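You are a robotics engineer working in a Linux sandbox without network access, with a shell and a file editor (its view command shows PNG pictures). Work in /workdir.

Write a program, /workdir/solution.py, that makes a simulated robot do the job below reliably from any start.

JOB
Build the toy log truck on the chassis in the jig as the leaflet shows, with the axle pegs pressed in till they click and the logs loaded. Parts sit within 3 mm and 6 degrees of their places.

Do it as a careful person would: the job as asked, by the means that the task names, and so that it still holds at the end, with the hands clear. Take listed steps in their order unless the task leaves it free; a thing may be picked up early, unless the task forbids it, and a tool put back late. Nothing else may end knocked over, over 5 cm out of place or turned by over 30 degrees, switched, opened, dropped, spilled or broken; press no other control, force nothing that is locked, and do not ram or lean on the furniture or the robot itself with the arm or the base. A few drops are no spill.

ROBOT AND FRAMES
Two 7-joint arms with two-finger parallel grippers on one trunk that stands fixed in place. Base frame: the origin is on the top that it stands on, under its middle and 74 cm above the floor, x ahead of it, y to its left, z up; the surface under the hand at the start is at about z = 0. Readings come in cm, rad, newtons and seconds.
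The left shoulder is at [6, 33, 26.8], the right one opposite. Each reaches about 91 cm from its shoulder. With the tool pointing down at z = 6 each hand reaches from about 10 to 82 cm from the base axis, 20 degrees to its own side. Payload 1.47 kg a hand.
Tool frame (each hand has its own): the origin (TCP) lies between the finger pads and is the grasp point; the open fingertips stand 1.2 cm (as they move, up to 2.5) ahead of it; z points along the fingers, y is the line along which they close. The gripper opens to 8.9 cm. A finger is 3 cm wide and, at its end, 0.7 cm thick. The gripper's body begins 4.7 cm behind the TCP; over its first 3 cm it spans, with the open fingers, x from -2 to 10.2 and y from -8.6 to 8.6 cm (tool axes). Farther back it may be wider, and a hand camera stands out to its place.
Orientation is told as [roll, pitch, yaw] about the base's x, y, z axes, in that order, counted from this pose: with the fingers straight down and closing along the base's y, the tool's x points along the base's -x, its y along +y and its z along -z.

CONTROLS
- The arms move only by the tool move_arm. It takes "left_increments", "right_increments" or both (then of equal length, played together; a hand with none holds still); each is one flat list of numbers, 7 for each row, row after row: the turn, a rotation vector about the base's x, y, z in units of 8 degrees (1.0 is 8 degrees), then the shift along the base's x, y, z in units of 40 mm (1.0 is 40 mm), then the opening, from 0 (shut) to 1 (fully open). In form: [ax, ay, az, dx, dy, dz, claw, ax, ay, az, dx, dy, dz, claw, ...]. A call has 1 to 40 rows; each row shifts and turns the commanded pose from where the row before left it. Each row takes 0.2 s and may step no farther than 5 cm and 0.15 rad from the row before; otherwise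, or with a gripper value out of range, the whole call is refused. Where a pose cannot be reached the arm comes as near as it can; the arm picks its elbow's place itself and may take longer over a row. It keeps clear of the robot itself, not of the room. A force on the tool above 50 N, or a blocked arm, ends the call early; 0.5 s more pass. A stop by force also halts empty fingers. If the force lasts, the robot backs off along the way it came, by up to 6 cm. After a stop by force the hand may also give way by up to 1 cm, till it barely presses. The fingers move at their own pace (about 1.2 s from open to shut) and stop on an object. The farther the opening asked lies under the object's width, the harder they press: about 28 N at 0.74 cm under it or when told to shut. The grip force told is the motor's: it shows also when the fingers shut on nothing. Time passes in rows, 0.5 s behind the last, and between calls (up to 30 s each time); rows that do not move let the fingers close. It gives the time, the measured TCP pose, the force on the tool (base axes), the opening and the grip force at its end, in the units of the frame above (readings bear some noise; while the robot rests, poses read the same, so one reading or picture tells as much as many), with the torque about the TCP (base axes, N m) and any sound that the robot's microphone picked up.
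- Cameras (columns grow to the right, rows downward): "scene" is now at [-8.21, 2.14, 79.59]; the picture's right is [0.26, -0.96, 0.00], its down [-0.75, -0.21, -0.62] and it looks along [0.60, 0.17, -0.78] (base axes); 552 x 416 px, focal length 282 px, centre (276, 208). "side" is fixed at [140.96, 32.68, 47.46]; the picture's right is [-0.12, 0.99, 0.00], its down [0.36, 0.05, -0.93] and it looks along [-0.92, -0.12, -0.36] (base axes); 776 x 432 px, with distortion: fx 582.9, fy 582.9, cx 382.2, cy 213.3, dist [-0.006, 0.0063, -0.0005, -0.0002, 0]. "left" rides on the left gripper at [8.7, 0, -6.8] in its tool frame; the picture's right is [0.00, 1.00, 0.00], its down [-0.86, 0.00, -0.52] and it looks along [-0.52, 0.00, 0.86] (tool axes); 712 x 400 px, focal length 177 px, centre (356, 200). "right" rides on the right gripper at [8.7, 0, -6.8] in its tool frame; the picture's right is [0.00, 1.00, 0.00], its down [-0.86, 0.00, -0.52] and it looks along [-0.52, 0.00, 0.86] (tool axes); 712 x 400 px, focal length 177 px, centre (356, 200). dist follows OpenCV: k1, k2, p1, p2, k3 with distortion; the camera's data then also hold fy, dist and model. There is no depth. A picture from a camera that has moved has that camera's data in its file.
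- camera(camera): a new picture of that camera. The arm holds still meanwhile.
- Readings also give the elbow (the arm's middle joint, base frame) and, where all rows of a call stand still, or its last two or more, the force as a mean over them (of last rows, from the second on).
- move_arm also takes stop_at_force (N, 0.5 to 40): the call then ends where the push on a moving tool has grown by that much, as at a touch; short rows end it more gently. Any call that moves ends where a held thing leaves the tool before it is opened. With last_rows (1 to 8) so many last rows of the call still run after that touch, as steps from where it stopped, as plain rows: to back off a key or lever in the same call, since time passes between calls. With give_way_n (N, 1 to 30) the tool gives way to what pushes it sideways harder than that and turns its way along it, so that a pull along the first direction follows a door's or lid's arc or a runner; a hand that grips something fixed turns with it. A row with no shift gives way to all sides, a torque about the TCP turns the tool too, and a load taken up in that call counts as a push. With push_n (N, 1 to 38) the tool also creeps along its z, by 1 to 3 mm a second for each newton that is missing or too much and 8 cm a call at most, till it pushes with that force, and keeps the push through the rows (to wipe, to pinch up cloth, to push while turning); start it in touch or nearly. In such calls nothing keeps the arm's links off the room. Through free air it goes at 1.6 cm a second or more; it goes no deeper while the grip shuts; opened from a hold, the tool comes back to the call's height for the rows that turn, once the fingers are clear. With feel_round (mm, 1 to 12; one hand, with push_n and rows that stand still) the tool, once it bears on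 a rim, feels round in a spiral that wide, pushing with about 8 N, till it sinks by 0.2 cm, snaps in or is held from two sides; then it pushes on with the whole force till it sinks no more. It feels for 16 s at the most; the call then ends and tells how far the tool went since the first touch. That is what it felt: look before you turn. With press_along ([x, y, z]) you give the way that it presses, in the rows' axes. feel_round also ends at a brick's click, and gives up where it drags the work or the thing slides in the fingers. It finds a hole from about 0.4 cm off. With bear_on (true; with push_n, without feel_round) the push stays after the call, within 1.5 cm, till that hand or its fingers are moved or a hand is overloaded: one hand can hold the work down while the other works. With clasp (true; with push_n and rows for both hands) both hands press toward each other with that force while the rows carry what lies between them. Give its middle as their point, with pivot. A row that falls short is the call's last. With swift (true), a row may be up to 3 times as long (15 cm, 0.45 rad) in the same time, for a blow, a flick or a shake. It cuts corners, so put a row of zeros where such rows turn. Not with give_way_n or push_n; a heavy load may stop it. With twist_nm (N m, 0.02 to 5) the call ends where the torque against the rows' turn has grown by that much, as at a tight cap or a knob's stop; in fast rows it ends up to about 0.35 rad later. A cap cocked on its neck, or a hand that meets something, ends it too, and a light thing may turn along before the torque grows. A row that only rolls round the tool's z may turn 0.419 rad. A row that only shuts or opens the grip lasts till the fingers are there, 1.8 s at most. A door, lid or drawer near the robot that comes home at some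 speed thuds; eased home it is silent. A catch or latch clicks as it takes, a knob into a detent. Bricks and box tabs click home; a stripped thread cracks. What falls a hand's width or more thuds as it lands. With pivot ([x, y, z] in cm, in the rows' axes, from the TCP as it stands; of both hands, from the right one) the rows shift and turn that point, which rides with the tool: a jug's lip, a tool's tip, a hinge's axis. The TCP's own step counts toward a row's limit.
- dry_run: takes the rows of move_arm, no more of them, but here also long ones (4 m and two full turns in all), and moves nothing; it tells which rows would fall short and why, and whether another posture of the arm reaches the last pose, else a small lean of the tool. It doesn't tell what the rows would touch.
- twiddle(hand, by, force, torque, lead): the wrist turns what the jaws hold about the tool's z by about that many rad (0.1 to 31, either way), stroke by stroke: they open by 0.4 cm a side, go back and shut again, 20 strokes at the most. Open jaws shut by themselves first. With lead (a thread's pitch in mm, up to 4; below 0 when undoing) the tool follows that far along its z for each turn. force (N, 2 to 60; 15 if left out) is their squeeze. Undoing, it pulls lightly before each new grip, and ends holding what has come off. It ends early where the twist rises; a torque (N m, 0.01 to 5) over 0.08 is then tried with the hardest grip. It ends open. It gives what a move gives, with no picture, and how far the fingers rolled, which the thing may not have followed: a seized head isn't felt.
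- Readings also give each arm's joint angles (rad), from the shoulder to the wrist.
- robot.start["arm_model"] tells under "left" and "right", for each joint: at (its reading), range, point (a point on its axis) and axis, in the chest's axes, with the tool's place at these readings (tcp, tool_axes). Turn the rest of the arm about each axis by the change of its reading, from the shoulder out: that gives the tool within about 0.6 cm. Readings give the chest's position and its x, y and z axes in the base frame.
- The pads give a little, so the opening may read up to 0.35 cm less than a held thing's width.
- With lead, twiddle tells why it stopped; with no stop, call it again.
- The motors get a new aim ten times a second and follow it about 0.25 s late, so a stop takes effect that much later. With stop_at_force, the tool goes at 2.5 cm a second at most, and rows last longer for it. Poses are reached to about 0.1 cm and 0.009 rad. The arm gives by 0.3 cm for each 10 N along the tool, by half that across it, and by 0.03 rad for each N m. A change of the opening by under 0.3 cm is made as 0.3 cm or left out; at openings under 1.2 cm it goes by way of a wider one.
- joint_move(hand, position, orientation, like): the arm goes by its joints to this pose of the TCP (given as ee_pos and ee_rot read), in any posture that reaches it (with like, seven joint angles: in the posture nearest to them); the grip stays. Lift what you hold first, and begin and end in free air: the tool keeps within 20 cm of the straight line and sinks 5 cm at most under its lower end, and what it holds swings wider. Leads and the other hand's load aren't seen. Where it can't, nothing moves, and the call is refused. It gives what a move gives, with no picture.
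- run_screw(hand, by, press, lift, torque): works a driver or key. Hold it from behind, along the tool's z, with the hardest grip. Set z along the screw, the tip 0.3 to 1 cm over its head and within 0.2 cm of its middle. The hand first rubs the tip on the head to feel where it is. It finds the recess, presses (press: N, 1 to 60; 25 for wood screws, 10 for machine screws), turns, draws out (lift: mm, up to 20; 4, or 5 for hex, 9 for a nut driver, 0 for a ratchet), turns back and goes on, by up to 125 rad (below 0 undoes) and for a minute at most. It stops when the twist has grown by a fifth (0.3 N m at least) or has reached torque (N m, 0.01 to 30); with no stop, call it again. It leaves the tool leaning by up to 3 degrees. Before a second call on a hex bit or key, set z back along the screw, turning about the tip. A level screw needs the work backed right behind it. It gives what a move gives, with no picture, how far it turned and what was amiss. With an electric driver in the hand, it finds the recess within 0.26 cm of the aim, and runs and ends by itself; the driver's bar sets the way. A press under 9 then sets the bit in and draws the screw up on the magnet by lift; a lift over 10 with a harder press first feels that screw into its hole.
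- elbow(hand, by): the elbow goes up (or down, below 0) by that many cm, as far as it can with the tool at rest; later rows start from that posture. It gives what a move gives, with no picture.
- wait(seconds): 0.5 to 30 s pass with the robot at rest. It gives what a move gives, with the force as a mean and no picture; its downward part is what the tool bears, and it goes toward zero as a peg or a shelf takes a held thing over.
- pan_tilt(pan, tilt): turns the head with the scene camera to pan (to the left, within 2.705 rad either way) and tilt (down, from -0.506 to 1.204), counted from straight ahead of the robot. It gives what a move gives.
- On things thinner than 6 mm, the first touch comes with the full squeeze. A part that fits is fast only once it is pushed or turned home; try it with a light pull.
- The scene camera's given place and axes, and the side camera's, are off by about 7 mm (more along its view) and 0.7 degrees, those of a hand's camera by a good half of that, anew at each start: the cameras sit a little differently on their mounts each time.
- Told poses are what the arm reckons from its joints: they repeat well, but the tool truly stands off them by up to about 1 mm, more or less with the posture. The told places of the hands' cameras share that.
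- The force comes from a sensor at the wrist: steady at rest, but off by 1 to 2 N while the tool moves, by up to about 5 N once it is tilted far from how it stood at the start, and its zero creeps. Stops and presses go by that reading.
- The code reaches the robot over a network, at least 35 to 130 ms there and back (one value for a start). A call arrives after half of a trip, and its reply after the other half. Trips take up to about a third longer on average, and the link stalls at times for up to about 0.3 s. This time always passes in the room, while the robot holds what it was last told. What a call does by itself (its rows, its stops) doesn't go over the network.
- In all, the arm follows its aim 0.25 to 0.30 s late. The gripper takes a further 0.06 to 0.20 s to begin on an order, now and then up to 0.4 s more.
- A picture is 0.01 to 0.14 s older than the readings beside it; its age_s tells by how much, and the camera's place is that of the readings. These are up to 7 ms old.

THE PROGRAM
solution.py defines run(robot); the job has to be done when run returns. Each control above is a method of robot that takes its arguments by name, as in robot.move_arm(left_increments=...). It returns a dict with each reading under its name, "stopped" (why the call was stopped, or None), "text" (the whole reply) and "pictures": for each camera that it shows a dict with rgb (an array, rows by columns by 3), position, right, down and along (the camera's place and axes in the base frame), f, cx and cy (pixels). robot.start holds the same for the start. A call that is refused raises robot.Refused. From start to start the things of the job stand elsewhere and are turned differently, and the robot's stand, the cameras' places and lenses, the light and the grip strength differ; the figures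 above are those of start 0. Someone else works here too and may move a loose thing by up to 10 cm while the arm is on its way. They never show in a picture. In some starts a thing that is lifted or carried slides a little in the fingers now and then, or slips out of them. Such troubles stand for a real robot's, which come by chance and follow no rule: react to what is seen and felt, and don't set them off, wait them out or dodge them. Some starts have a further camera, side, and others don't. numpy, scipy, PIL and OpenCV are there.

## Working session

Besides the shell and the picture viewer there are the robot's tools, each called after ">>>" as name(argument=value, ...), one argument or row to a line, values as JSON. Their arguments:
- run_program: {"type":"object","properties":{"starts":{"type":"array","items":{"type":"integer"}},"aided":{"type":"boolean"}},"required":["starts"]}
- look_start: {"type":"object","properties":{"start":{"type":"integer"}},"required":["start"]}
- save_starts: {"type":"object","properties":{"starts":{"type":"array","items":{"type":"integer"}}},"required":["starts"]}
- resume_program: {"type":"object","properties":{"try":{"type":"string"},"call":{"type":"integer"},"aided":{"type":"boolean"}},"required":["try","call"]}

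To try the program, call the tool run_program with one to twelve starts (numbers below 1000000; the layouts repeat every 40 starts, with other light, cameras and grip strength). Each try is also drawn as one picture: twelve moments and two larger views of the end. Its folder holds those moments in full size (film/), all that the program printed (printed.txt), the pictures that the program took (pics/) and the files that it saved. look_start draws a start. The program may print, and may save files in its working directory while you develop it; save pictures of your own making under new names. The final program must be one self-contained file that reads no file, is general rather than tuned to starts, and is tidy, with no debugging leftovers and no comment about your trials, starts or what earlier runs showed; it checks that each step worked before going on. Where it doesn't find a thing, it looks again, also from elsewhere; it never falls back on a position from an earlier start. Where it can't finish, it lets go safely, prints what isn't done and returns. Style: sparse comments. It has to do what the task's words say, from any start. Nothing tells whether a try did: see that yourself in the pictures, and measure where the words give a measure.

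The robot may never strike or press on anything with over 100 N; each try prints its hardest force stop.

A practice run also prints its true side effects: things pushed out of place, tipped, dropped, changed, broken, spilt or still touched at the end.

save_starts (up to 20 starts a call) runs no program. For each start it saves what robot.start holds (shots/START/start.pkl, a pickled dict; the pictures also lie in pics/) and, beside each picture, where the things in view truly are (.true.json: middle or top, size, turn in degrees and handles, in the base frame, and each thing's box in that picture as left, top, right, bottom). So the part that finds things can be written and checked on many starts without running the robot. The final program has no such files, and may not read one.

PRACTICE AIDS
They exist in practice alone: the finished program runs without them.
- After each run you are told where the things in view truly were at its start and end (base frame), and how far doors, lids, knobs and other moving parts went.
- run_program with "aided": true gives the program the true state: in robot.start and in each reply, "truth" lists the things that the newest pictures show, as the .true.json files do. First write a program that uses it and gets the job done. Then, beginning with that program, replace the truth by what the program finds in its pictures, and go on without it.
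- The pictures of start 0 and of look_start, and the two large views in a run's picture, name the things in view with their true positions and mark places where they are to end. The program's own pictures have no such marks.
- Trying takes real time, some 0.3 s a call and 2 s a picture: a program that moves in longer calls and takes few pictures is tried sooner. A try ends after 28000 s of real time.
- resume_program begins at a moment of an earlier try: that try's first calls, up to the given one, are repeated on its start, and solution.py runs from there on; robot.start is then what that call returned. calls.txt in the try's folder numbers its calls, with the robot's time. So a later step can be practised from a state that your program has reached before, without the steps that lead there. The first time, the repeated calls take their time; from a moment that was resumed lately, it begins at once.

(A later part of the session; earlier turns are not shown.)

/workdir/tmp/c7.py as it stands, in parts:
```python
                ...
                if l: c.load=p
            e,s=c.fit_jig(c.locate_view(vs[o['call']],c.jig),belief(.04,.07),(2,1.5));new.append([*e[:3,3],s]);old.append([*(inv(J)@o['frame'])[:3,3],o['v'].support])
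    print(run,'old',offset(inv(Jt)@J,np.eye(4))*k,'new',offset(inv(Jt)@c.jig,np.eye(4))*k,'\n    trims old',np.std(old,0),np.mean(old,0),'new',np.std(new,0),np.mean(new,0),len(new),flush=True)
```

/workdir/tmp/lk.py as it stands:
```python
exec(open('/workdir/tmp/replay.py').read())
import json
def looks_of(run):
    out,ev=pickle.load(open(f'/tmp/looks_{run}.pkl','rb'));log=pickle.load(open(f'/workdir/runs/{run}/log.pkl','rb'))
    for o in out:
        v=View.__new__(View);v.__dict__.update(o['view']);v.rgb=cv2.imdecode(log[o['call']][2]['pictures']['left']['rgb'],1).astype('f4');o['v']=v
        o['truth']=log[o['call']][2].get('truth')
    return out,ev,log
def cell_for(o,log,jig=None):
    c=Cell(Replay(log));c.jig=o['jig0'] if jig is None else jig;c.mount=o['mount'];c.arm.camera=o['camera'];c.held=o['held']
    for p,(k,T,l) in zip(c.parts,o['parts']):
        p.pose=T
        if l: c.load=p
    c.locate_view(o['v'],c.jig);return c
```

```bash
cd /workdir; cat -n dev/g_cell.py
```

```text
     1	
     2	
     3	# ---------------------------------------------------------------- the bench as the robot knows it
     4	
     5	# The leaflet stands behind the board.
     6	BEHIND = box('table', (-45, -22), (-24, 24), (0, 24))
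     7	# Places (TCP, heading, lean) from which the hand camera takes in the board.
     8	OVERVIEW = [((2, 4, 27), -90, 25), ((3, 0, 17), -15, 25), ((2, -4, 15), -80, -12),
     9	            ((4, 2, 16), -165, 0), ((0, -12, 18), -90, 35)]
    10	ELSEWHERE = [(12, -28), (-10, -32), (16, 0), (10, 30), (-12, 34), (0, -50), (0, 50)]
    11	
    12	
    13	class Part:
    14	    def __init__(self, kind, T):
    15	        self.kind, self.pose = kind, T
    16	        self.step, self.lost_at, self.locked, self.searches = None, None, False, 0
    17	
    18	    @property
    19	    def middle(self):
    20	        return apply(self.pose, skin(self.kind)[2])
    21	
    22	    @property
    23	    def astray(self):
    24	        """Whether it lies neither in a holder nor on the truck."""
    25	        return self.pose is not None and self.step is None and not in_holder(self.kind, self.pose)
    26	
    27	    def lose(self):
    28	        if self.pose is not None:
    29	            self.lost_at, self.pose, self.step = self.middle, None, None
    30	
    31	
    32	class Cell:
    33	    """The arm, its camera, and where the jig and the parts are."""
    34	
    35	    def __init__(self, robot):
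    36	        self.robot = robot
    37	        self.arm = Arm(robot, 'left')
    38	        self.parts = [Part(kind, T) for kind, places in HOLDERS.items() for T in places] + [Part('cab', None)]
    39	        self.jig, self.surveyed = np.eye(4), False
    40	        self.load, self.held, self.width, self.pinch = None, None, 0.0, None
    41	
    42	    def part_solids(self, without=None):
    43	        return [s for p in self.parts if p.pose is not None and p is not without and p is not self.load
    44	                for s in placed(SHAPES[p.kind], p.pose)]
    45	
    46	    def taken(self, kind, T):
    47	        return any(p.kind == kind and p.pose is not None and near(kind, p.pose, T, 1, 20) for p in self.parts)
    48	
    49	    def obstacles(self, without=None):
    50	        return JIG + BEHIND + self.part_solids(without)
    51	
    52	    def scenery(self, view, without=None):
    53	        """All that a view should show besides the jig and one part."""
    54	        solids = self.part_solids(without) + placed(gripper(view.width), view.tool)
    55	        if self.load and self.load is not without:
    56	            solids += placed(SHAPES[self.load.kind], view.tool @ self.held)
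    57	        return solids
    58	
    59	    def snap(self):
    60	        view = View(self.robot.camera(camera=self.arm.hand)['pictures'][self.arm.hand])
    61	        view.told, view.width = self.arm.told, self.arm.width
    62	        return self.locate_view(view, self.jig)
    63	
    64	    def locate_view(self, view, jig):
    65	        view.tool = inv(jig) @ view.told
    66	        view.eye = view.tool @ self.arm.camera
    67	        return view
    68	
    69	    def fit_jig(self, view, prior, reaches):
    70	        return fit(LANDMARKS, np.eye(4), [(view, FITTINGS + self.scenery(view))], prior, reaches, spacing=3.5)
    71	
    72	    def look(self):
    73	        """Takes a picture and trims the arm's frame by what it shows of the jig."""
    74	        view = self.snap()
    75	        error, view.support = self.fit_jig(view, belief(0.04, 0.07), (2, 1.5))
    76	        self.arm.frame = self.jig @ error
    77	        return self.locate_view(view, self.arm.frame)
    78	
    79	    def see(self, part, T, views, prior, reaches=(4, 2, 1.5)):
    80	        scenes = [(view, JIG + self.scenery(view, part)) for view in views]
    81	        return fit(SHAPES[part.kind], T, scenes, prior, reaches, 1.5, part.kind == 'log' and T[2, 3] > DECK)
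    82	
    83	    def calibrate(self, views):
    84	        """Finds the jig's pose and the camera's seat on the hand from several views."""
    85	        arm, seat = self.arm, self.arm.camera
    86	        self.surveyed = False
    87	        for reaches in ((8, 4, 2), (2, 1.5)):
    88	            sights = []
    89	            for view in views:
    90	                error, view.support = self.fit_jig(self.locate_view(view, self.jig), belief(1, 2), reaches)
    91	                if view.support > 0.3:
    92	                    sights.append((view.told, inv(view.eye) @ error))
    93	            if len(sights) < 3:
    94	                raise Setback('the jig does not look as it should')
    95	
    96	            def misfit(x):
    97	                jig, camera = nudged(self.jig, x[:6]), nudged(seat, x[6:])
    98	                errors = [offset(told @ camera @ seen, jig) / np.repeat([0.03, 0.002], 3) for told, seen in sights]
    99	                return np.concatenate(errors + [x[6:] / np.repeat([0.6, 0.012], 3)])
   100	            best = least_squares(misfit, np.zeros(12), loss='soft_l1', f_scale=2.0, x_scale='jac')
   101	            if np.median(np.abs(best.fun)) > 2 * len(reaches) - 2:
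   102	                raise Setback('the views of the jig disagree')
   103	            self.jig, arm.camera = nudged(self.jig, best.x[:6]), nudged(seat, best.x[6:])
   104	        arm.frame, self.surveyed = self.jig, True
   105	        return [self.locate_view(view, self.jig) for view in views]
   106	
   107	    def park_other_arm(self):
   108	        other = Arm(self.robot, 'right')
   109	        up = shifted(other.pose, Z * max(36 - other.pose[2, 3], 0))
   110	        other.move([up, pose([*other.shoulder[:2] + (26, -14), 40], up[:3, :3])])
   111	
   112	    def survey(self, pictures):
   113	        """Finds the jig, roughly in the given pictures and then from close by."""
   114	        arm = self.arm
   115	        match, rough = rough_jig([View(picture) for picture in pictures])
   116	        self.note('rough', None, rough, np.eye(4), match, None)
   117	        if match < 0.35:
   118	            raise Setback('the board is not in sight')
   119	        self.jig = arm.frame = rough
   120	        place, heading, lean = OVERVIEW[0]
   121	        arm.swing(pose(place + 6 * Z, hand_axes(heading, lean)))
   122	        self.travel(pose(place, hand_axes(heading, lean)))
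   123	        error, support = self.fit_jig(self.snap(), belief(2, 3), (14, 8, 4, 2))
   124	        if support < 0.3:
   125	            raise Setback('the jig does not look as it should')
   126	        self.jig = arm.frame = self.jig @ error
   127	        return self.overview()
   128	
   129	    def overview(self):
   130	        """Views of the whole board. They fix the jig's pose, at first and again if it has slid."""
   131	        views = []
   132	        for place, heading, lean in OVERVIEW:
   133	            self.travel(pose(place, hand_axes(heading, lean)))
   134	            views.append(self.look())
   135	        return views if self.surveyed and np.median([view.support for view in views]) > 0.7 else self.calibrate(views)
   136	
   137	    def look_at(self, place):
   138	        """Views of a place from three sides, as far as the arm can get there."""
   139	        arm, views, room = self.arm, [], Room(self.obstacles())
   140	        arm.opening = FULL_WIDTH
   141	        x, y, _ = place - apply(inv(arm.frame), arm.shoulder)
   142	        heading = np.degrees(np.arctan2(y, x))
   143	        turns = [hand_axes(heading, lean) for lean in (0, 20, 35, 50)]
   144	        eyes = [place * (1, 1, 0) + about(Z, heading + side) @ (radius, 0, height)
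   145	                for side in range(0, 360, 30) for radius in (6, 11, 17) for height in (20, 26, 34)]
   146	        tools = np.array([pose(eye - turn @ arm.camera[:3, 3], turn) for eye in eyes for turn in turns])
   147	        cameras = tools @ arm.camera
   148	        sights = place - cameras[:, :3, 3]
   149	        right, down, ahead = (sights[:, None] @ cameras[:, :3, :3])[:, 0].T
   150	        costs = awkwardness(arm, tools) / 3 + (norm(sights, axis=1) / 22) ** 2 + (right / ahead) ** 2
   151	        costs[(down > 0.15 * ahead) | (down < -0.8 * ahead) | (arm.strain(tools)[0] > 0.96)] = np.inf
   152	        while len(views) < 3 and np.isfinite(costs.min()):
   153	            best = costs.argmin()
   154	            costs[best] = np.inf
   155	            if room.spare(hand_points(FULL_WIDTH), [shifted(tools[best], -3 * Z)], 0) >= 0:
   156	                self.travel(tools[best])
   157	                views.append(self.look())
   158	                costs += 4 * np.exp(-(angle(sights, sights[best]) / 25) ** 2)
   159	        return views
   160	
   161	    def evidence(self, part, views):
   162	        return [Evidence(view, JIG + self.scenery(view, part), part.kind) for view in views]
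   163	
   164	    def recognise(self, part, place, views, evidence):
   165	        """The best supported pose of a part near a place."""
   166	        kind, room = part.kind, Room(JIG + self.part_solids(part))
   167	        seats = HOLDERS.get(kind, []) + [goal for own, goal in STEPS if own == kind]
   168	        guesses = [T for T in seats if norm(T[:2, 3] - place[:2]) < 4 and not self.taken(kind, T)]
   169	        guesses += likely_poses(evidence, kind, place, room)[:40 if kind == 'cab' else 8]
   170	        best, most = None, 0.0
   171	        for T in guesses:
   172	            T, support = self.see(part, T, views, belief(1, 15), (10, 8, 5, 3, 1.5) if kind == 'cab' else (5, 3, 1.5))
   173	            support *= np.clip(cover(evidence, kind, T[None])[0] / 0.12, 0, 1)
   174	            support *= not self.taken(kind, T) and -0.5 < room.gaps(apply(T, part_points(kind))).min() + 0.3 * (kind != 'log') < 0.9
   175	            if support > most:
   176	                best, most = T, support
   177	            if most > 0.8:
   178	                break
   179	        return best, most
   180	
   181	    def search(self, part, views, xs, ys):
   182	        """Takes a closer look at whatever resembles the part in some views."""
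   183	        evidence = self.evidence(part, views)
   184	        places = likely_places(evidence, part.kind, xs, ys, 3) if views else []
   185	        leads = sorted(((*self.recognise(part, place, views, evidence), place) for place in places), key=lambda f: -f[1])
   186	        for T, support, place in leads:
   187	            place = apply(T, skin(part.kind)[2]) if support > 0.5 else place
   188	            close = self.look_at(place)
   189	            if len(close) > 1:
   190	                T, support = self.recognise(part, place, close, self.evidence(part, close))
   191	                self.note('found', part, T, np.eye(4), support, close[0])
   192	                if support > 0.62:
   193	                    part.pose = T
   194	                    return True
   195	        return False
   196	
   197	    def find(self, part, views):
   198	        if part.lost_at is not None:
   199	            x, y, _ = part.lost_at
   200	            if self.search(part, self.look_at(part.lost_at), (max(x - 9, -22), x + 9), (y - 9, y + 9)):
   201	                return True
   202	        if self.search(part, views, (-22, 26), (-42, 42)):
   203	            return True
   204	        for x, y in ELSEWHERE:
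   205	            if self.search(part, self.look_at(np.array([x, y, 2.0])), (x - 20, x + 20), (y - 20, y + 20)):
   206	                return True
   207	        part.searches += 1
   208	        return False
   209	
   210	    def is_there(self, part, views):
   211	        """Whether the views bear out the part's pose, as far as they can show it."""
   212	        solids = placed(SHAPES[part.kind], part.pose)
   213	        if sum(len(Edges(view, solids, JIG + self.scenery(view, part), 1).weight) for view in views) < 15:
   214	            return True
   215	        seen, support = self.see(part, part.pose, views, belief(0.15, 3), (3, 1.5))
   216	        self.note('stock', part, seen, part.pose, support, views[0])
   217	        return support > 0.45 and near(part.kind, seen, part.pose, 0.3, 6)
   218	
   219	    def holding(self):
   220	        return self.arm.squeeze > 5 and abs(self.arm.width - self.width) < 0.45
   221	
   222	    def check_grip(self):
   223	        if self.load and not self.holding():
   224	            part, self.load = self.load, None
   225	            part.pose = self.arm.pose @ self.held
   226	            part.lose()
   227	            raise Setback(f'the {part.kind} slipped out of the fingers')
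   228	
   229	    def go(self, path, pace=4.0, touch=None):
   230	        """Follows the poses; only with `touch` may the move end early, which it then tells."""
   231	        through = self.arm.move(path, pace, touch)
   232	        self.check_grip()
   233	        if not through and not touch:
   234	            raise Setback('the hand met something')
   235	        return through
   236	
   237	    def travel(self, target, rise=None):
   238	        """Goes up, across and down to a pose, high enough to stay clear of everything."""
   239	        arm = self.arm
   240	        start = arm.target if rise is None else shifted(arm.target, rise)
   241	        room = Room(self.obstacles() + box('table', (-99, 99), (-99, 99), (0, 7)))
   242	        groups = [(points, need + 1.0) for width in {round(arm.width, 1), round(max(arm.width, arm.opening), 1)}
   243	                  for points, need in hand_points(width)]
   244	        if self.load:
   245	            groups.insert(0, (apply(self.held, part_points(self.load.kind)), 0.8))
   246	        for height in max(start[2, 3], target[2, 3]) + np.arange(0, 25, 1.5):
   247	            a, b = (shifted(T, Z * (height - T[2, 3])) for T in (start, target))
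   248	            across = arm.between(a, b)
   249	            halves = [nudged(p, offset(q, p) / 2) for p, q in zip([a] + across, across)]
   250	            if room.spare(groups, across[:-1] + halves, 0.0) >= 0:
   251	                break
   252	        self.go([start, a] + across)
   253	        if arm.crooked(1.4 if self.load else 0.7):
   254	            self.straighten()
   255	        if arm.target[2, 3] > target[2, 3] + 0.01:
   256	            self.go([shifted(target, Z * min(arm.target[2, 3] - target[2, 3], 0.5)), target])
   257	
   258	    def straighten(self):
   259	        """Brings the elbow back up, since it wanders as the hand goes to and fro."""
   260	        arm = self.arm
   261	        above = shifted(arm.target, Z * np.clip(27 - arm.target[2, 3], 0, 5))
   262	        if arm.strain(above)[0] < 0.95:
   263	            self.go([above])
   264	            with contextlib.suppress(self.robot.Refused):
   265	                arm.swing(above)
   266	            self.check_grip()
   267	
   268	    def note(self, *args):
   269	        pass
```

```bash
cd /workdir; cat -n dev/h_job.py
```

```text
     1	
     2	
     3	# ---------------------------------------------------------------- handling parts
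     4	
     5	# How far before its release a part can first touch something, and the push (N) that seats it.
     6	LEAD = {'wheel': 0.5, 'peg': 2.1, 'cab': 1.4, 'stake': 1.15, 'log': 2.4}
     7	PUSH = {'wheel': 3, 'peg': 7, 'cab': 7, 'stake': 7, 'log': 2}
     8	# A peg is let go with its tip in the chassis, and then pressed home from behind.
     9	PEG_STANDS_OUT = 1.3
    10	NEARBY = [(0, 0), (0, -1), (0, 1), (1, 0), (-1, 0), (0, -2), (0, 2), (1, -1), (-1, 1), (-1, -1), (1, 1),
    11	          (2, 0), (-2, 0), (0, -3), (0, 3)]
    12	SPOTS_AT_HAND = [(0, -11.5), (0, 11.5), (-15, -10), (-15, 10), (-8, -11.5), (-8, 11.5), (8, 11.2), (-15, 20),
    13	                 (11.3, 10.5), (-16, -18)]
    14	SPOTS_ASIDE = [(-15.5, 0), (-14.5, -29.5), (9, -29.5), (-16, -11.5), (-16, 11.5)]
    15	Plan = collections.namedtuple('Plan', 'cost approach grip width pinch room end')
    16	
    17	
    18	def standing_out(T, goal):
    19	    """How far a peg that is in line with its hole stands out of it."""
    20	    x, y, out = apply(inv(goal), T[:3, 3])
    21	    return out if np.hypot(x, y) < 0.9 and angle(T[:3, 2], goal[:3, 2]) < 25 and -0.5 < out < 3.6 else np.inf
    22	
    23	
    24	def release_poses(kind, goal):
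    25	    if kind == 'log':
    26	        return [(shifted(goal, h * Z), 3 * h) for h in (0.1, 0.4, 0.7, 1.0, 1.3)]
    27	    return [(shifted(goal, PEG_STANDS_OUT * goal[:3, 2]) if kind == 'peg' else goal, 0)]
    28	
    29	
    30	def resting_poses(kind, spot):
    31	    """Poses in which a part can be left on a spot of the board, with their costs."""
    32	    turns = {'cab': [(np.eye(3), 0), (about(Y, -90), 8), (about(X, 90), 8), (about(X, -90), 8)],
    33	             'wheel': [(np.eye(3), 0)]}.get(kind, [(about(Y, 90), 0)])
    34	    options = []
    35	    for (turn, cost), yaw in itertools.product(turns, range(0, 360, {'wheel': 360, 'stake': 30}.get(kind, 45))):
    36	        T = pose((*spot, BOARD), about(Z, yaw) @ turn)
    37	        points = apply(pose(turn=T[:3, :3]), part_points(kind))
    38	        T = shifted(T, -(points.min(0) + points.max(0)) / 2 * (1, 1, 0) - points[:, 2].min() * Z)
    39	        options.append((T, cost + (yaw % 180 != 0) * (kind == 'cab')))
    40	    return options
    41	
    42	
    43	class Hand(Cell):
    44	    """Takes parts and puts them in."""
    45	
    46	    def __init__(self, robot):
    47	        super().__init__(robot)
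    48	        self.doubt, self.dice = 0.0, np.random.default_rng(0)
    49	
    50	    def station(self, part, options, room, lying=None):
    51	        held, widths, _, _ = grips(part.kind)
    52	        return Station(self.arm, part.kind, options, held, widths, self.obstacles(part), room, lying)
    53	
    54	    def plan(self, part, options, room=ROOM_TO_TAKE):
    55	        """The best way to move a part to one of some poses. With room to turn, the shutting fingers turn it first."""
    56	        held, widths, pinches, costs = grips(part.kind)
    57	        pivot = pose(apply(part.pose, PINCHES[part.kind][0][0]))
    58	        starts = [(pivot @ pose(turn=about(Z, turn)) @ inv(pivot) @ part.pose, abs(turn) / 10 + 4 * (room == LEAST_ROOM))
    59	                  for turn in ((-30, -15, 15, 30) if room == ROOM_TO_TURN else (0,))]
    60	        taking, leaving = self.station(part, starts, room, part.pose), self.station(part, options, ROOM_TO_LEAVE)
    61	        found = cheapest([taking, leaving], costs + self.doubt * self.dice.random(len(costs)))
    62	        if found:
    63	            cost, g, (first, last) = found
    64	            approach = inv(part.pose) @ taking.poses[first] @ held[g]
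    65	            return Plan(cost, approach, held[g], widths[g], pinches[g], room, leaving.poses[last])
    66	
    67	    def plan_to_leave(self, part, stops):
    68	        """As `plan`, for a move that need not be exact."""
    69	        lifted = [(shifted(T, 0.6 * Z), cost + 2.4) for T, cost in stops if part.kind != 'cab' and not in_holder(part.kind, T)]
    70	        rooms = ROOM_TO_TAKE, ROOM_TO_TURN if part.kind == 'cab' else LEAST_ROOM
    71	        plans = [self.plan(part, stops + lifted, room) for room in rooms if stops]
    72	        return min(filter(None, plans), key=lambda plan: plan.cost, default=None)
    73	
    74	    def rests(self, part, spots):
    75	        """The resting poses on some spots in which a part is clear of everything."""
    76	        room = Room([s for s in self.obstacles(part) if PAINTS[s[3]] != 'board'])
    77	        gaps = [(T, cost, room.gaps(apply(T, part_points(part.kind)), 2.5, False).min())
    78	                for spot in spots for T, cost in resting_poses(part.kind, spot)]
    79	        return [(T, cost + 2.5 - gap) for T, cost, gap in gaps if gap > 0.7]
    80	
    81	    def detour(self, part, options):
    82	        """The best move to a stop, on the board or in a holder, from which the part gets on more easily."""
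    83	        kind, costs = part.kind, grips(part.kind)[3]
    84	        holders = [(T, 0) for T in HOLDERS.get(kind, []) if kind in ('wheel', 'stake') and not self.taken(kind, T)]
    85	        leaving = self.station(part, options + [(T, 5) for T, _ in holders], ROOM_TO_LEAVE)
    86	        stops, least = [], np.inf
    87	        for T, cost in holders + self.rests(part, SPOTS_AT_HAND):
    88	            taking = self.station(part, [(T, 0)], ROOM_TO_TAKE)
    89	            found = cheapest([taking, leaving], costs, 400, np.inf if kind == 'cab' else least + 4)
    90	            if found:
    91	                stops.append((T, cost + 2 * found[0] + 3))
    92	                least = least if in_holder(kind, T) else min(least, found[0])
    93	        return self.plan_to_leave(part, stops)
    94	
    95	    def take(self, part, plan):
    96	        arm, kind, start = self.arm, part.kind, part.pose
    97	        arm.opening = min(plan.width + plan.room, FULL_WIDTH)
    98	        tool = start @ plan.approach
    99	        self.travel(shifted(tool, 4.5 * way_out(tool)))
   100	        view = self.look()
   101	        seen, support = self.see(part, start, [view], belief(0.15, 3))
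   102	        self.note('pick', part, seen, start, support, view)
   103	        if support < 0.42 or not near(kind, seen, start, 0.4, 7):
   104	            part.lose()
   105	            raise Setback(f'the {kind} is not where it was')
   106	        if part.astray or kind == 'log':
   107	            start = self.see(part, start, [view], belief(0.06, 1) if part.astray else belief((0.01, 0.01, 0.2), 0.2, start))[0]
   108	        tool = start @ plan.approach
   109	        if not self.go([shifted(tool, 2 * way_out(tool)), tool], touch=10) and norm((arm.pose - tool)[:3, 3]) > 0.25:
   110	            raise Setback(f'the fingers met something at the {kind}')
   111	        arm.settle(tool, 0.1, 1)
   112	        if norm((arm.pose - tool)[:3, 3]) > 0.5:
   113	            arm.longest = min(arm.longest, max(arm.strain(tool)[0] - 0.005, 0.95))
   114	            raise Setback(f'the hand does not get to the {kind}')
   115	        arm.grip(plan.width - 0.9)
   116	        self.width = plan.width
   117	        if not self.holding():
   118	            part.lose()
   119	            raise Setback(f'the fingers did not get hold of the {kind}')
   120	        # The pads centre the part between them and leave it as it lay in their plane.
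   121	        self.held = nudged(np.eye(4), offset(inv(arm.pose) @ tool, np.eye(4)) * (1, 0, 1, 0, 1, 0)) @ inv(plan.grip)
   122	        self.load, self.pinch, part.step = part, plan.pinch, None
   123	
   124	    def way_off(self, part):
   125	        """The shift that frees a part from where it was taken."""
   126	        for kind, goal in STEPS:
   127	            if kind == part.kind == 'peg' and np.isfinite(standing_out(part.pose, goal)):
   128	                return (4.2 - standing_out(part.pose, goal)) * goal[:3, 2]
   129	        return (LEAD[part.kind] + 1.0) * Z
   130	
   131	    def check_load(self):
   132	        """Looks how the part sits in the fingers, and tells whether it has slid there."""
   133	        view, part = self.look(), self.load
   134	        T, up = view.tool @ self.held, way_out(view.tool)
   135	        pinch = pose(apply(T, self.pinch), np.column_stack([np.cross(view.tool[:3, 1], up), view.tool[:3, 1], up]))
   136	        shape, scenes = placed(SHAPES[part.kind], inv(pinch) @ T), [(view, JIG + self.scenery(view, part))]
   137	        best, support = fit(shape, pinch, scenes, belief((0.04, 0.05, 0.1), (0.5, 2, 0.5), pinch), (4, 2, 1.5), 1.5, True)
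   138	        self.note('held', part, best @ inv(pinch) @ T, T, support, view)
   139	        loose, most = belief((0.08, 0.03, 0.5), (0.5, 12, 0.5), pinch), support + 0.12
   140	        for drop, pitch in itertools.product((0, 0.5, 1), (0, -10, 10, -22, 22)) if support < 0.75 else [(0, 0)]:
   141	            seen, support = fit(shape, pinch, scenes, loose, (6, 3, 1.5), 1.5, True, pinch @ pose(-drop * Z, about(Y, pitch)))
   142	            support -= 0.03 * drop + 0.002 * abs(pitch)
   143	            if support > most:
   144	                best, most = seen, support
   145	        best = best @ inv(pinch) @ T
   146	        self.held = inv(view.tool) @ best
   147	        slid = not near(part.kind, best, T, 0.25, 3.5)
   148	        if slid:
   149	            self.note('SLID', part, best, T, most, view)
   150	        return slid
   151	
   152	    def creep(self, tool, back, unloaded, limit):
   153	        """Pushes on in short steps and in line, till the pose, a click or the force limit; tells what is left."""
   154	        arm = self.arm
   155	        for _ in range(30):
   156	            error = offset(tool, arm.pose)[:3]
   157	            left, push = -error @ back, (arm.force - unloaded) @ back
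   158	            self.note('creep', self.load, arm.pose, tool, push, None)
   159	            if left < 0.05 or push > limit or 'snap' in arm.heard or 'click' in arm.heard:
   160	                break
   161	            aside = np.clip(0.7 * (error + left * back), -0.15, 0.15)
   162	            self.go([shifted(arm.target, aside - (0.15 if push > limit - 5 else 0.25) * back)])
   163	        return left
   164	
   165	    def put(self, part, end, options):
   166	        """Carries the held part over and seats it, trying round the aim where it does not go in."""
   167	        arm, kind, lead = self.arm, part.kind, LEAD[part.kind]
   168	        back, across = (end[:3, 2], np.array([X, Z])) if kind == 'peg' else (Z, np.array([X, Y]))
   169	        apart = {'wheel': 0.8, 'log': -0.1}.get(kind, 0) * np.sign(round(end[1, 3], 1)) * Y
   170	        self.travel(shifted(end, (lead + 1.3) * back + apart) @ inv(self.held), self.way_off(part))
   171	        clear, tries = lead + 0.25, list(NEARBY)
   172	        for _ in NEARBY:
   173	            if self.check_load():
   174	                station = Station(arm, kind, options, inv(self.held)[None], np.array([self.width]), self.obstacles(),
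   175	                                  ROOM_TO_LEAVE)
   176	                found = cheapest([station], np.zeros(1))
   177	                if clear < lead:
   178	                    self.go([shifted(arm.target, 2.5 * back)], 0.4)
   179	                if not found:
   180	                    raise Setback(f'the {kind} has slid too far in the fingers')
   181	                end, clear, tries = station.poses[found[2][0]], lead + 0.25, list(NEARBY)
   182	                self.travel(shifted(end, (lead + 1.3) * back + apart) @ inv(self.held))
   183	                self.check_load()
   184	            tool = shifted(end, 0.09 * (tries.pop(0) @ across) + apart * (kind == 'log')) @ inv(self.held)
   185	            before = shifted(tool, clear * back)
   186	            self.go([before])
   187	            arm.settle(before, 0.2 if kind == 'log' else np.where(np.abs(back) > 0.5, 0.2, 0.06))
   188	            unloaded, beyond = arm.force, 0.15 * (kind not in ('peg', 'log'))
   189	            self.go([shifted(arm.target, -(clear + beyond) * back)], 0.25, touch=min(PUSH[kind] + 2, 5))
   190	            left = self.creep(shifted(tool, -2 * beyond * back), back, unloaded, PUSH[kind]) - 2 * beyond
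   191	            self.note('insert', part, arm.pose @ self.held, end, left, None)
   192	            if left < 0.27:
   193	                return self.let_go(arm.pose @ self.held)
   194	            clear = min(left + 0.45, lead + 0.25) if kind == 'peg' else lead + 0.25
   195	            self.go([shifted(tool, (clear if clear < lead else lead + 0.8) * back)], 0.5)
   196	        self.go([shifted(tool, (lead + 1.3) * back)], 0.4)
   197	        raise Setback(f'the {kind} does not go in')
   198	
   199	    def let_go(self, T):
   200	        arm = self.arm
   201	        self.go([shifted(arm.target, np.clip((arm.pose - arm.target)[:3, 3], -0.5, 0.5) * (norm(arm.force) > 2.5))])
   202	        arm.grip(self.width + ROOM_TO_LEAVE)
   203	        self.load.pose, self.load = T, None
   204	        self.go([shifted(arm.target, s * way_out(arm.target)) for s in (1, 5)])
   205	
   206	    def press(self, part, goal):
   207	        """Pushes a started peg home with the side of the shut fingers."""
   208	        arm, out = self.arm, goal[:3, 2]
   209	        tool = pose(goal[:3, 3] + 2.6 * out + (finger_reach(0) - 1.3) * Z, hand_axes(-90))
   210	        arm.grip(0)
   211	        above = shifted(tool, 2.6 * out + 4 * Z)
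   212	        if norm((above - arm.target)[:3, 3]) > 8:
   213	            self.travel(above)
   214	        self.go(arm.between(arm.target, above) + [shifted(tool, 2.6 * out)], touch=10)
   215	        unloaded = arm.force
   216	        self.go([shifted(tool, (PEG_STANDS_OUT + 0.1) * out)], 0.3, touch=5)
   217	        left = self.creep(shifted(tool, (PEG_STANDS_OUT + 0.1) * out), out, unloaded, 8)
   218	        for _ in range(4 if left < 0.3 else 0):
   219	            left = self.creep(shifted(tool, -0.6 * out), out, unloaded, 15)
   220	            part.locked = 'snap' in arm.heard or 'click' in arm.heard
   221	            if part.locked or left < 0.5:
   222	                break
   223	            self.go([shifted(arm.target, -0.15 * out)])
   224	        if part.locked:
   225	            self.go([shifted(arm.target, -0.15 * out)])
   226	        self.note('pressed', part, arm.pose, tool, part.locked, None)
   227	        self.go([shifted(arm.pose, 0.6 * out)], 0.5)
   228	        self.go([shifted(arm.target, 0.5 * out + 5 * Z)])
   229	        arm.grip(4.0)
   230	        if part.locked:
   231	            part.pose = goal
   232	        else:
   233	            part.lose()
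   234	            raise Setback('the peg did not click')
   235	
   236	    def seat(self, part, plan, goal, options):
   237	        """Puts a part in at a goal, presses it home if it is a peg, and looks whether it sits there."""
   238	        if plan:
   239	            self.take(part, plan)
   240	            self.put(part, plan.end, options)
   241	        if part.kind == 'peg':
   242	            self.press(part, goal)
   243	        view = self.look()
   244	        seen, support = self.see(part, goal, [view], belief(0.15, 3))
   245	        self.note('done', part, seen, goal, support, view)
   246	        part.pose = goal
   247	        if not part.locked and not (support > 0.45 and near(part.kind, seen, goal, 0.3, 6)):
   248	            part.lose()
   249	            raise Setback(f'the {part.kind} does not sit in its place')
   250	
   251	    def park(self, part, plan):
   252	        if not plan:
   253	            raise Setback(f'there is no way to take the {part.kind}')
   254	        for T in HOLDERS.get(part.kind, []):
   255	            if near(part.kind, plan.end, T, 0.1, 1):
   256	                return self.seat(part, plan, T, [(T, 0)])
   257	        self.take(part, plan)
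   258	        self.set_down(plan.end @ inv(self.held), self.way_off(part))
   259	        part.pose, support = self.see(part, part.pose, self.look_at(part.middle), belief(0.4, 5), (8, 4, 2, 1.5))
   260	        self.note('aside', part, part.pose, plan.end, support, None)
   261	        if support < 0.62:
   262	            part.lose()
   263	            raise Setback(f'the {part.kind} did not stay where it was put')
   264	
   265	    def put_aside(self, other, part, options):
   266	        """Moves a part to where it leaves room for another one's move."""
   267	        lying = other.pose
   268	        plans = [self.plan_to_leave(other, self.rests(other, [spot])) for spot in SPOTS_ASIDE
   269	                 if norm(other.middle[:2] - spot) > 2]
   270	        best, least = None, np.inf
   271	        for plan in sorted(filter(None, plans), key=lambda plan: plan.cost):
   272	            if plan.cost < least:
   273	                other.pose = plan.end
   274	                after = self.plan(part, options)
   275	                other.pose, cost = lying, plan.cost + (after.cost if after else 99)
   276	                if cost < least:
   277	                    best, least = plan, cost
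   278	        self.park(other, best)
   279	
   280	    def set_down(self, tool, rise=None):
   281	        self.travel(shifted(tool, 1.5 * Z), rise)
   282	        self.go([shifted(tool, -0.3 * Z)], 0.3, touch=4)
   283	        self.let_go(self.arm.pose @ self.held)
   284	
   285	    def unload(self):
   286	        """Lays down whatever is in the hand, as it is held, on a free spot of the board."""
   287	        part, tool = self.load, self.arm.target
   288	        points = apply(tool @ self.held, part_points(part.kind))
   289	        lowest = min(points[:, 2].min(), apply(tool, hand_points(self.width)[0][0])[:, 2].min())
   290	        room = Room(self.part_solids())
   291	        spot = max(SPOTS_AT_HAND[:2], key=lambda spot: room.gaps(np.array([[*spot, 3.0]]), 5.0, False)[0])
   292	        self.set_down(shifted(tool, [*spot - points.mean(0)[:2], BOARD - lowest]))
   293	        part.lose()
   294	
   295	
   296	# ---------------------------------------------------------------- the job
   297	
   298	ATTEMPTS = 6
   299	# Costs of a plan: one that is taken at once, and one above which things are rather moved first.
   300	EASY, AWKWARD = 4, 14
   301	
   302	
   303	class Job(Hand):
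   304	    def missing(self):
   305	        done = {part.step for part in self.parts}
   306	        return [step for step in range(len(STEPS)) if step not in done]
   307	
   308	    def in_the_way(self, part, goal, within):
   309	        kind = part.kind
   310	        shapes = [placed(SHAPES[kind], T) for T in (part.pose, goal, shifted(goal, 5 * goal[:3, 2] * (kind == 'peg')))]
   311	        room = Room(sum(shapes, []))
   312	        return [other for other in self.parts if other is not part and other.astray
   313	                and room.gaps(apply(other.pose, part_points(other.kind)), within, False).min() < within]
   314	
   315	    def prepare(self, part, goal, options):
   316	        """A plan to put a part in, after moving its neighbours or itself where that makes it easier."""
   317	        plan = self.plan(part, options)
   318	        for other in self.in_the_way(part, goal, 7.0):
   319	            if not plan or plan.cost > AWKWARD:
   320	                self.put_aside(other, part, options)
   321	                plan = self.plan(part, options)
   322	        for _ in range(3):
   323	            detour = (not plan or plan.cost > AWKWARD) and self.detour(part, options)
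   324	            if not detour or plan and 2 * plan.cost < detour.cost:
   325	                break
   326	            self.park(part, detour)
   327	            plan = self.plan(part, options)
   328	        if not plan:
   329	            raise Setback(f'there is no way to put the {part.kind} in')
   330	        return plan
   331	
   332	    def choose(self, kind, goal, options):
   333	        """The nearest part of a kind that is easy to put in, else the nearest one."""
   334	        spare = sorted((p for p in self.parts if p.kind == kind and p.step is None and p.pose is not None),
   335	                       key=lambda p: norm((p.pose - goal)[:3, 3]))
   336	        if not spare:
   337	            raise Setback(f'no {kind} is to be found')
   338	        for part in spare if len(spare) > 1 and norm((spare[0].pose - goal)[:3, 3]) > 3.6 else []:
   339	            plan = self.plan(part, options)
   340	            if plan and plan.cost < (EASY if kind == 'log' else AWKWARD):
   341	                return part
   342	        return min(spare, key=lambda p: kind == 'wheel' and abs(p.pose[2, 2]) > 0.7 and p.pose[2, 3] < DECK)
   343	
   344	    def do(self, step):
   345	        kind, goal = STEPS[step]
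   346	        options = release_poses(kind, goal)
   347	        part = self.choose(kind, goal, options)
   348	        for other in self.in_the_way(part, goal, 3.0):
   349	            self.put_aside(other, part, options)
   350	        started = kind == 'peg' and standing_out(part.pose, goal) < PEG_STANDS_OUT + 0.35
   351	        self.seat(part, None if started else self.prepare(part, goal, options), goal, options)
   352	        part.step = step
   353	
   354	    def clear_hand(self):
   355	        arm = self.arm
   356	        if self.load and self.holding():
   357	            self.unload()
   358	        if self.load:
   359	            self.load.lose()
   360	        self.load = None
   361	        if arm.squeeze > 5:
   362	            arm.grip(arm.width + ROOM_TO_LEAVE)
   363	        if arm.pose[2, 3] < 15:
   364	            arm.move([shifted(arm.target, 3 * way_out(arm.target))], 1.0)
   365	            arm.move([shifted(arm.target, max(16 - arm.pose[2, 3], 0) * Z)])
   366	        arm.opening = FULL_WIDTH
   367	
   368	    def take_stock(self, views):
   369	        """Checks that every part is where it is thought to be, and finds those that are not."""
   370	        for part in self.parts:
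   371	            if part.pose is not None and not part.locked and not self.is_there(part, views):
   372	                part.lose()
   373	        for part in self.parts:
   374	            if part.pose is None and part.searches < 3 and self.find(part, views) and part.kind != 'peg':
   375	                for step in self.missing():
   376	                    if STEPS[step][0] == part.kind and near(part.kind, part.pose, STEPS[step][1], 0.3, 6):
   377	                        part.pose, part.step = STEPS[step][1], step
   378	
   379	    def fresh_pictures(self):
   380	        return [self.robot.camera(camera=name)['pictures'][name] for name in ('scene', 'left', 'right')]
   381	
   382	    def build(self):
   383	        """Works through the steps, and takes stock after each setback and at the end."""
   384	        setbacks, pictures = {}, [self.robot.start['pictures'][name] for name in ('scene', 'left', 'right')]
   385	        self.park_other_arm()
   386	        sure = False
   387	        while not sure or self.missing():
   388	            step = (self.missing() + [len(STEPS)])[0]
   389	            try:
   390	                if not sure:
   391	                    self.clear_hand()
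   392	                    pictures, given = None, pictures
   393	                    self.take_stock(self.overview() if self.surveyed else self.survey(given or self.fresh_pictures()))
   394	                    sure = True
   395	                else:
   396	                    self.doubt = 0.7 * setbacks.get(step, 0)
   397	                    self.do(step)
   398	                    sure = bool(self.missing())
   399	            except (Setback, self.robot.Refused) as trouble:
   400	                print(f'Setback: {trouble}')
   401	                self.note('SETBACK ' + str(trouble), None, None, None, 0, None)
   402	                sure, setbacks[step] = False, setbacks.get(step, 0) + 1
   403	                if setbacks[step] >= ATTEMPTS:
   404	                    return
   405	
   406	    def finish(self):
   407	        for _ in range(2):
   408	            try:
   409	                self.clear_hand()
   410	                self.arm.move([shifted(self.arm.target, max(25 - self.arm.pose[2, 3], 0) * Z)])
   411	                break
   412	            except (Setback, self.robot.Refused) as trouble:
   413	                print(f'Setback: {trouble}')
   414	        missing = [STEPS[step][0] for step in self.missing()]
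   415	        print('Not in place: ' + ', '.join(f'{missing.count(kind)} x {kind}' for kind in SHAPES if kind in missing)
   416	              if missing else 'The truck is built.')
```

```bash
cd /workdir; export OMP_NUM_THREADS=1 OPENBLAS_NUM_THREADS=1; cat tmp/replay.py; ls /tmp/looks_*; sed -i "s/o\['v'\].support/o['view']['support']/" tmp/c7.py; time python3 tmp/c7.py 43 80 94 100 2>&1 | tail -20
```

```text
exec(open('/workdir/tmp/lib.py').read())
def load(run):
    log=pickle.load(open(glob.glob(f'/workdir/runs/{run}*/log.pkl')[0],'rb'))
    for n,k,r in log:
        for p in (r.get('pictures') or {}).values(): p['rgb']=cv2.imdecode(p['rgb'],1)
    return log
class End(Exception): pass
class Replay:
    class Refused(Exception): pass
    def __init__(s,log): s.log=log;s.start=log[0][2];s.i=0
    def __getattr__(s,name):
        def call(**k):
            s.i+=1
            if s.i>=len(s.log) or s.log[s.i][0]!=name: raise End(f'{s.i} {name}')
            if 'refused' in s.log[s.i][2]: raise s.Refused(s.log[s.i][2]['refused'])
            return s.log[s.i][2]
        return call
def survey_views(log,hand='left'):
    "calibrated cell and a view for each picture of that hand, by call number"
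    c=Cell(Replay(log));c.jig=rough_jig([View(log[0][2]['pictures'][n]) for n in('scene','left','right')])[1]
    vs={};w=8.87;c.arm.camera=NOM
    for i,(n,k,r) in enumerate(log):
        w=r.get(hand+'_width',w)
        if n=='camera' and hand in r['pictures']: v=View(r['pictures'][hand]);v.width=w;vs[i]=v
    first=list(vs.values())[:5]
    c.jig=c.jig@c.fit_jig(c.locate_view(first[0],c.jig),belief(2,3),(14,8,4,2))[0]
    c.calibrate(first)
    for v in vs.values():
        e,v.support=c.fit_jig(c.locate_view(v,c.jig),belief(.04,.07),(2,1.5));c.locate_view(v,c.jig@e)
    return c,vs
def crop(v,p,r=3.0,s=None,marks=()):
    px,d=v.project(np.array(p,float));h=int(r*v.f[0]/d);s=s or 200/h
    M=np.array([[s,0,200-s*px[0]],[0,s,200-s*px[1]]])
    im=cv2.warpAffine(v.rgb[...,::-1],M,(400,400),flags=cv2.INTER_CUBIC).clip(0,255);im=(255*(im/255)**.7).astype('u1')
    for m in marks:
        for q in v.project(np.array(m,float))[0]: cv2.circle(im,tuple(((M@[*q,1])*16).astype(int)),12,(0,255,0),-1,cv2.LINE_AA,4)
    return im
/tmp/looks_009_start100.pkl
/tmp/looks_009_start103.pkl
/tmp/looks_009_start116.pkl
/tmp/looks_009_start43.pkl
/tmp/looks_009_start80.pkl
/tmp/looks_009_start82.pkl
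/tmp/looks_009_start84.pkl
/tmp/looks_009_start91.pkl
/tmp/looks_009_start94.pkl
43 old [ 0.03 -0.05  0.18 -0.00 -0.02  0.07] new [ 0.06 -0.01  0.04  0.03  0.01 -0.01] 
    trims old [ 0.03  0.03  0.02  0.08] [-0.01 -0.00 -0.01  0.90] new [ 0.02  0.03  0.02  0.08] [ 0.00  0.00 -0.01  0.90] 59
80 old [ 0.03 -0.08  0.12  0.02  0.03  0.03] new [ 0.00 -0.02 -0.00 -0.00  0.05  0.07] 
    trims old [ 0.02  0.02  0.02  0.13] [ 0.00  0.00 -0.02  0.82] new [ 0.03  0.02  0.03  0.14] [ 0.01  0.01 -0.01  0.81] 63
94 old [ 0.07 -0.03  0.20  0.05  0.08 -0.02] new [ 0.06 -0.01  0.02  0.04 -0.04 -0.04] 
    trims old [ 0.01  0.02  0.02  0.17] [ 0.01  0.00 -0.01  0.78] new [ 0.02  0.02  0.02  0.16] [ 0.00 -0.01 -0.01  0.78] 25
100 old [ 0.07 -0.02  0.14  0.03  0.03 -0.16] new [ 0.07  0.02 -0.04  0.09  0.03 -0.17] 
    trims old [ 0.02  0.02  0.01  0.10] [ 0.01 -0.01 -0.02  0.82] new [ 0.03  0.03  0.03  0.11] [ 0.00 -0.00 -0.01  0.81] 74
real	0m8.275s
user	0m7.728s
sys	0m0.516s
```

```bash
cd /workdir; cat tmp/blind.py; echo ------; cat tmp/fake.py; echo -----; cat tmp/blind2.py
```

```text
"""picture-free run of the job logic: python3 tmp/blind.py LAYOUTS"""
import sys,io,contextlib,time;sys.path.insert(0,'/workdir/tmp')
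from fake import *
class V: support=1
class Blind(S.Job):
    def survey(s,p):
        s.jig=s.arm.frame=s.robot.J;s.surveyed=True;s.arm.swing(pose((2,4,33),hand_axes(-90,25)));s.out=[];return s.overview()
    def look(s):
        v=V();v.tool=s.arm.pose;return v
    def true(s,part): return inv(s.jig)@s.robot.parts[s.parts.index(part)][1]
    def see(s,part,T,*a,**k):
        L=s.true(part)
        if part.kind!='cab': L=pose(L[:3,3],turn_onto(T[:3,2],L[:3,2]*np.sign(L[:3,2]@T[:3,2]))@T[:3,:3])
        return L,1
    def check_load(s): return False
    def is_there(s,p,v): return near(p.kind,s.true(p),p.pose,.3,6)
    def find(s,part,views):
        part.pose=s.true(part);n=len(s.look_at(part.middle));s.out+=[f'views{n}']*(n<3);return True
    def take(s,part,plan):
        start,grip,width=part.pose,plan.approach,plan.width;T=start@grip;st,bd,tw=s.arm.strain(T)
        if part.kind=='cab': s.out.append(f'cab@{len(STEPS)-len(s.missing())}(c{plan.cost:.0f}{"A"*(plan.room>2)} l{angle(T[:3,2],-Z):.0f} s{st:.2f})')
        s.out+=[f'{part.kind}{plan.cost:.0f}']*int(part.kind!='cab' and plan.cost>9)
        if os.environ.get('V'): print(part.kind,start[:3,3].round(1),f'c{plan.cost:.1f} head {np.degrees(np.arctan2(T[1,0],T[0,0])):.0f} lean {np.degrees(np.arcsin(T[2,0])):.0f} st {st:.2f} bd {bd:.2f} tw {tw:.1f} ->',plan.end[:3,3].round(1),plan.end[:3,0].round(1),np.round(s.arm.strain(plan.end@plan.grip),2),file=sys.stderr)
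        super().take(part,plan)
    def note(s,tag,*a):
        if tag.startswith('SETBACK'): s.out.append(tag)
for i in map(int,sys.argv[1:]):
    hits={}
    def hook(f):
        T=inv(f.J)@f.T['left']
        if T[2,3]>22 or not job.surveyed: return
        st,bd,tw=job.arm.strain(T)
        if st>.99 or abs(tw)>2.9 or st<.215 or bd<-.05: hits.setdefault(f'strain{job.missing()[0]}',f'{st:.2f},{bd:.2f},{tw:.1f},{T[:3,3].round()}')
        if f.w['left']<.1: return
        others=[p for p in f.parts if not(f.held and p is f.held[0]) and norm(p[1][:3,3]-f.T['left'][:3,3])>(8 if p[0]=='cab' and job.missing()[:1]==[8] else 5)]
        room=Room(JIG+[x for k,P in others for x in placed(SHAPES[k],inv(f.J)@P)])
        if room.spare([(p,-.05) for p,_ in hand_points(round(f.w['left'],1))],[T],0)<0: hits.setdefault(f'hit{(job.missing()+[16])[0]}',f'{T[:3,3].round(1)},{f.w["left"]:.1f}')
    f=Fake(i,hook);job=Blind(f);t=time.time()
    with contextlib.redirect_stdout(io.StringIO()): job.build();job.finish()
    print(i,job.missing(),f'{f.t:.0f}s',*job.out,*[k+':'+v for k,v in hits.items()],flush=True)
------
"""kinematic stand-in robot: python3 tmp/fake.py LAYOUT"""
import sys,os,pickle
sys.path.insert(0,'/workdir/tmp');import truth
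import importlib.util
spec=importlib.util.spec_from_file_location('sol','/workdir/solution.py');S=importlib.util.module_from_spec(spec);spec.loader.exec_module(S)
globals().update({k:v for k,v in vars(S).items() if not k.startswith('__')})
NOM=pose((8.64,0,-6.86),Rotation.from_matrix(np.array([[0,-.8557,-.5174],[1,0,0],[0,-.5174,.8557]])).as_matrix())
def cab_pose(i):
    t=[t for t in truth.things(i) if 'cab' in t['name']][0]
    d=np.array(t['centre'])-truth.origin(i)-4*truth.U;out=truth.U if d@truth.U-14.5>-(d@truth.V)-35 else -truth.V
    R=about(np.cross(Z,out),t['tilt'])@about(Z,t['yaw']-90)
    return pose(np.array(t['centre'])-2.9*R[:,2],R),t
class Fake:
    class Refused(Exception): pass
    def __init__(s,i,hook=None):
        s.start=pickle.load(open(f'/workdir/shots/{i}/start.pkl','rb'));s.hook=hook;s.heard=None;s.n=0
        s.J=pose(truth.origin(i)+4*truth.U,about(Z,45));s.t=0
        s.T={h:pose(s.start[h+'_ee_pos'],Rotation.from_euler('xyz',s.start[h+'_ee_rot']).as_matrix()@DOWN) for h in('left','right')}
        s.w={'left':8.87,'right':8.87};s.held=None;s.f=0
        s.parts=[[k,s.J@T] for k in HOLDERS for T in HOLDERS[k]]+[['cab',cab_pose(i)[0]]]
        s.M=pose((.3,.14,-.5),rot([.006,0,.006]));s.start['truth']=truth.things(i)
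    def reply(s,stop=None):
        r={'stopped':stop,'text':'','t':s.t,'heard':s.heard};s.heard=None
        for h,T in s.T.items():
            r.update({h+'_ee_pos':T[:3,3].round(2).tolist(),h+'_ee_rot':Rotation.from_matrix(T[:3,:3]@DOWN).as_euler('xyz').round(3).tolist(),h+'_force':[0,0,0],h+'_joint angles':[0,0,0,1,0,1,0],h+'_width':s.w[h],h+'_grasp_force':28 if s.held else 0})
        return r
    def wait(s,seconds): s.t+=seconds;return s.reply()
    def dry_run(s,**k): return {'text':'fake'}
    def pan_tilt(s,**k): return s.reply()
    def joint_move(s,hand,position,orientation,like=None):
        s.T[hand]=pose(position,Rotation.from_euler('xyz',orientation).as_matrix()@DOWN);s.t+=4;return s.reply()
    def move_arm(s,left_increments=None,right_increments=None,stop_at_force=None):
        h='left' if left_increments else 'right';rows=np.reshape(left_increments or right_increments,(-1,7));s.t+=.65
        assert len(rows)<=40
        for r in rows:
            assert norm(r[3:6])*4<=5 and norm(r[:3])*np.radians(8)<=.15 and 0<=r[6]<=1,r
            s.t+=max(.2,norm(r[3:6])*4/2.5 if stop_at_force else 0)
            s.T[h]=T=nudged(s.T[h],np.r_[r[3:6]*4,r[:3]*np.radians(8)]);w=r[6]*8.88
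            if h!='left': continue
            if abs(w-s.w[h])>.3 and not r[:6].any(): s.t+=1
            if s.held and w>s.w[h]:
                p=s.held[0];s.held=None;L=inv(s.J)@p[1];low=apply(L,part_points(p[0]))[:,2].min()
                if low<1.4: L=shifted(L,(1.4-low)*Z)
                for kind,g in STEPS:
                    if kind==p[0]!='peg' and near(kind,L,g,1.5 if kind=='log' else .5,4) and abs(L[1,3]-g[1,3])<.3: L=shifted(L,(g-L)[:3,3]*(0 if kind=='log' else 1,1,1))
                p[1]=s.J@L
            if not s.held and w<s.w[h]:
                for p in s.parts:
                    for pt,cl,wd,_ in PINCHES[p[0]]:
                        q=apply(inv(T)@p[1],pt)
                        if p[0]=='wheel' and cl[2]: q=apply(inv(T)@p[1],(0,0,0))-1.7*Z
                        if p[0]!='cab' and abs(abs(p[1][:3,2]@T[:3,1])-cl[2])>.4: continue
                        if not s.held and w<wd<s.w[h]+.01 and abs(q[0])<1.5 and abs(q[1])<1.6 and -1<q[2]<finger_reach(wd) and (p[0]!='cab' or abs((p[1][:3,:3]@cl)@T[:3,1])>.8):
                            if p[0]=='cab':
                                c=p[1][:3,:3]@cl;P=pose(apply(p[1],pt));p[1]=P@pose(turn=turn_onto(c*np.sign(c@T[:3,1]),T[:3,1]))@inv(P)@p[1]
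                            s.held=(p,inv(T)@p[1]);s.w[h]=wd
            if s.held: s.held[0][1]=T@s.held[1]
            else: s.w[h]=w
            if not s.held and s.w[h]<.1:
                for p in s.parts:
                    for kind,g in STEPS[4:8]:
                        g=s.J@g;q=apply(inv(g),T[:3,3]);o=standing_out(p[1],g)
                        if p[0]=='peg' and o<3 and T[2,3]<6 and abs(np.hypot(q[0],q[1])-1.1)<.5 and 0<q[2]-2.4<o+.2:
                            p[1]=shifted(g,max(q[2]-2.6,-.1)*g[:3,2])
                            if q[2]-2.6<-.05<o: s.heard='snap'
            if s.hook:
                stop=s.hook(s)
                if stop: return s.reply(stop)
        return s.reply()
    def camera(s,camera):
        E=s.T[camera]@NOM;pic=dict(position=E[:3,3],right=E[:3,0],down=E[:3,1],along=E[:3,2],f=176.6,cx=356,cy=200,rgb=np.zeros((400,712,3),'u1'))
        v=View(pic,s.M);px=np.stack(np.meshgrid(np.arange(712.),np.arange(400.)),-1).reshape(-1,2)
        sol=placed(JIG,s.J)+placed(gripper(s.w[camera]),s.T[camera])+[x for k,T in s.parts for x in placed(SHAPES[k],T)]
        v.eye=inv(s.J)@v.eye;d,p,n=cast(placed(sol,inv(s.J)),v.eye[:3,3],v.rays(px))
        pic['rgb']=cv2.GaussianBlur(looks(p,n).reshape(400,712,3),None,.7).astype('u1')
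        return {'pictures':{camera:pic},'stopped':None,'text':''}
if __name__=='__main__':
    d='/tmp/fake/'+sys.argv[1];os.makedirs(d,exist_ok=True);os.chdir(d);S.run(Fake(int(sys.argv[1])))
-----
"""recovery logic test: python3 tmp/blind2.py KIND SEED0 SEED1"""
import sys;kind,a,b=sys.argv[1],int(sys.argv[2]),int(sys.argv[3]);sys.argv=sys.argv[:1]
exec(open('/workdir/tmp/blind.py').read())
for seed in range(a,b):
    dice=np.random.default_rng(seed);i=[1,3,6,8,9,12,14,25,36,15][seed%10]
    f=Fake(i);steps=[k for k,s in enumerate(STEPS) if s[0]==kind];step=dice.choice(steps)
    job=Blind(f)
    for k in range(step):
        n=[n for n,p in enumerate(job.parts) if p.kind==STEPS[k][0] and p.step is None][0]
        job.parts[n].pose,job.parts[n].step,job.parts[n].locked=STEPS[k][1],k,STEPS[k][0]=='peg';f.parts[n][1]=f.J@STEPS[k][1]
    n=[n for n,p in enumerate(job.parts) if p.kind==kind and p.step is None][0];job.parts[n].pose=None
    room=Room([s for s in JIG if PAINTS[s[3]]!='board']+[x for m,(k,P) in enumerate(f.parts) if m!=n for x in placed(SHAPES[k],inv(f.J)@P)])
    while True:
        c=STEPS[step][1][:2,3] if dice.random()<.5 else HOLDERS.get(kind,[STEPS[step][1]])[0][:2,3]
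        spot=c+dice.normal(0,7,2)
        opts=resting_poses(kind,(0,0));T=opts[dice.integers(len(opts))][0];T=pose((*spot,0),about(Z,dice.uniform(0,360)))@T
        pts=apply(T,part_points(kind))
        if room.gaps(pts,1,False).min()>.02 and pts[:,0].min()>-19.5 and pts[:,0].max()<14.4 and np.abs(pts[:,1]).max()<35: break
    f.parts[n][1]=f.J@T
    job.missing=lambda job=job,step=step:[k for k in S.Job.missing(job) if k<=steps[-1]]
    t=time.time()
    with contextlib.redirect_stdout(io.StringIO()): job.build()
    print(kind,seed,step,spot.round(1),'gap',room.gaps(pts,3,False).min().round(1),'FAIL' if job.missing() else 'ok',f'{f.t:.0f}s cpu{time.time()-t:.0f}',*dict.fromkeys(job.out),flush=True)
```

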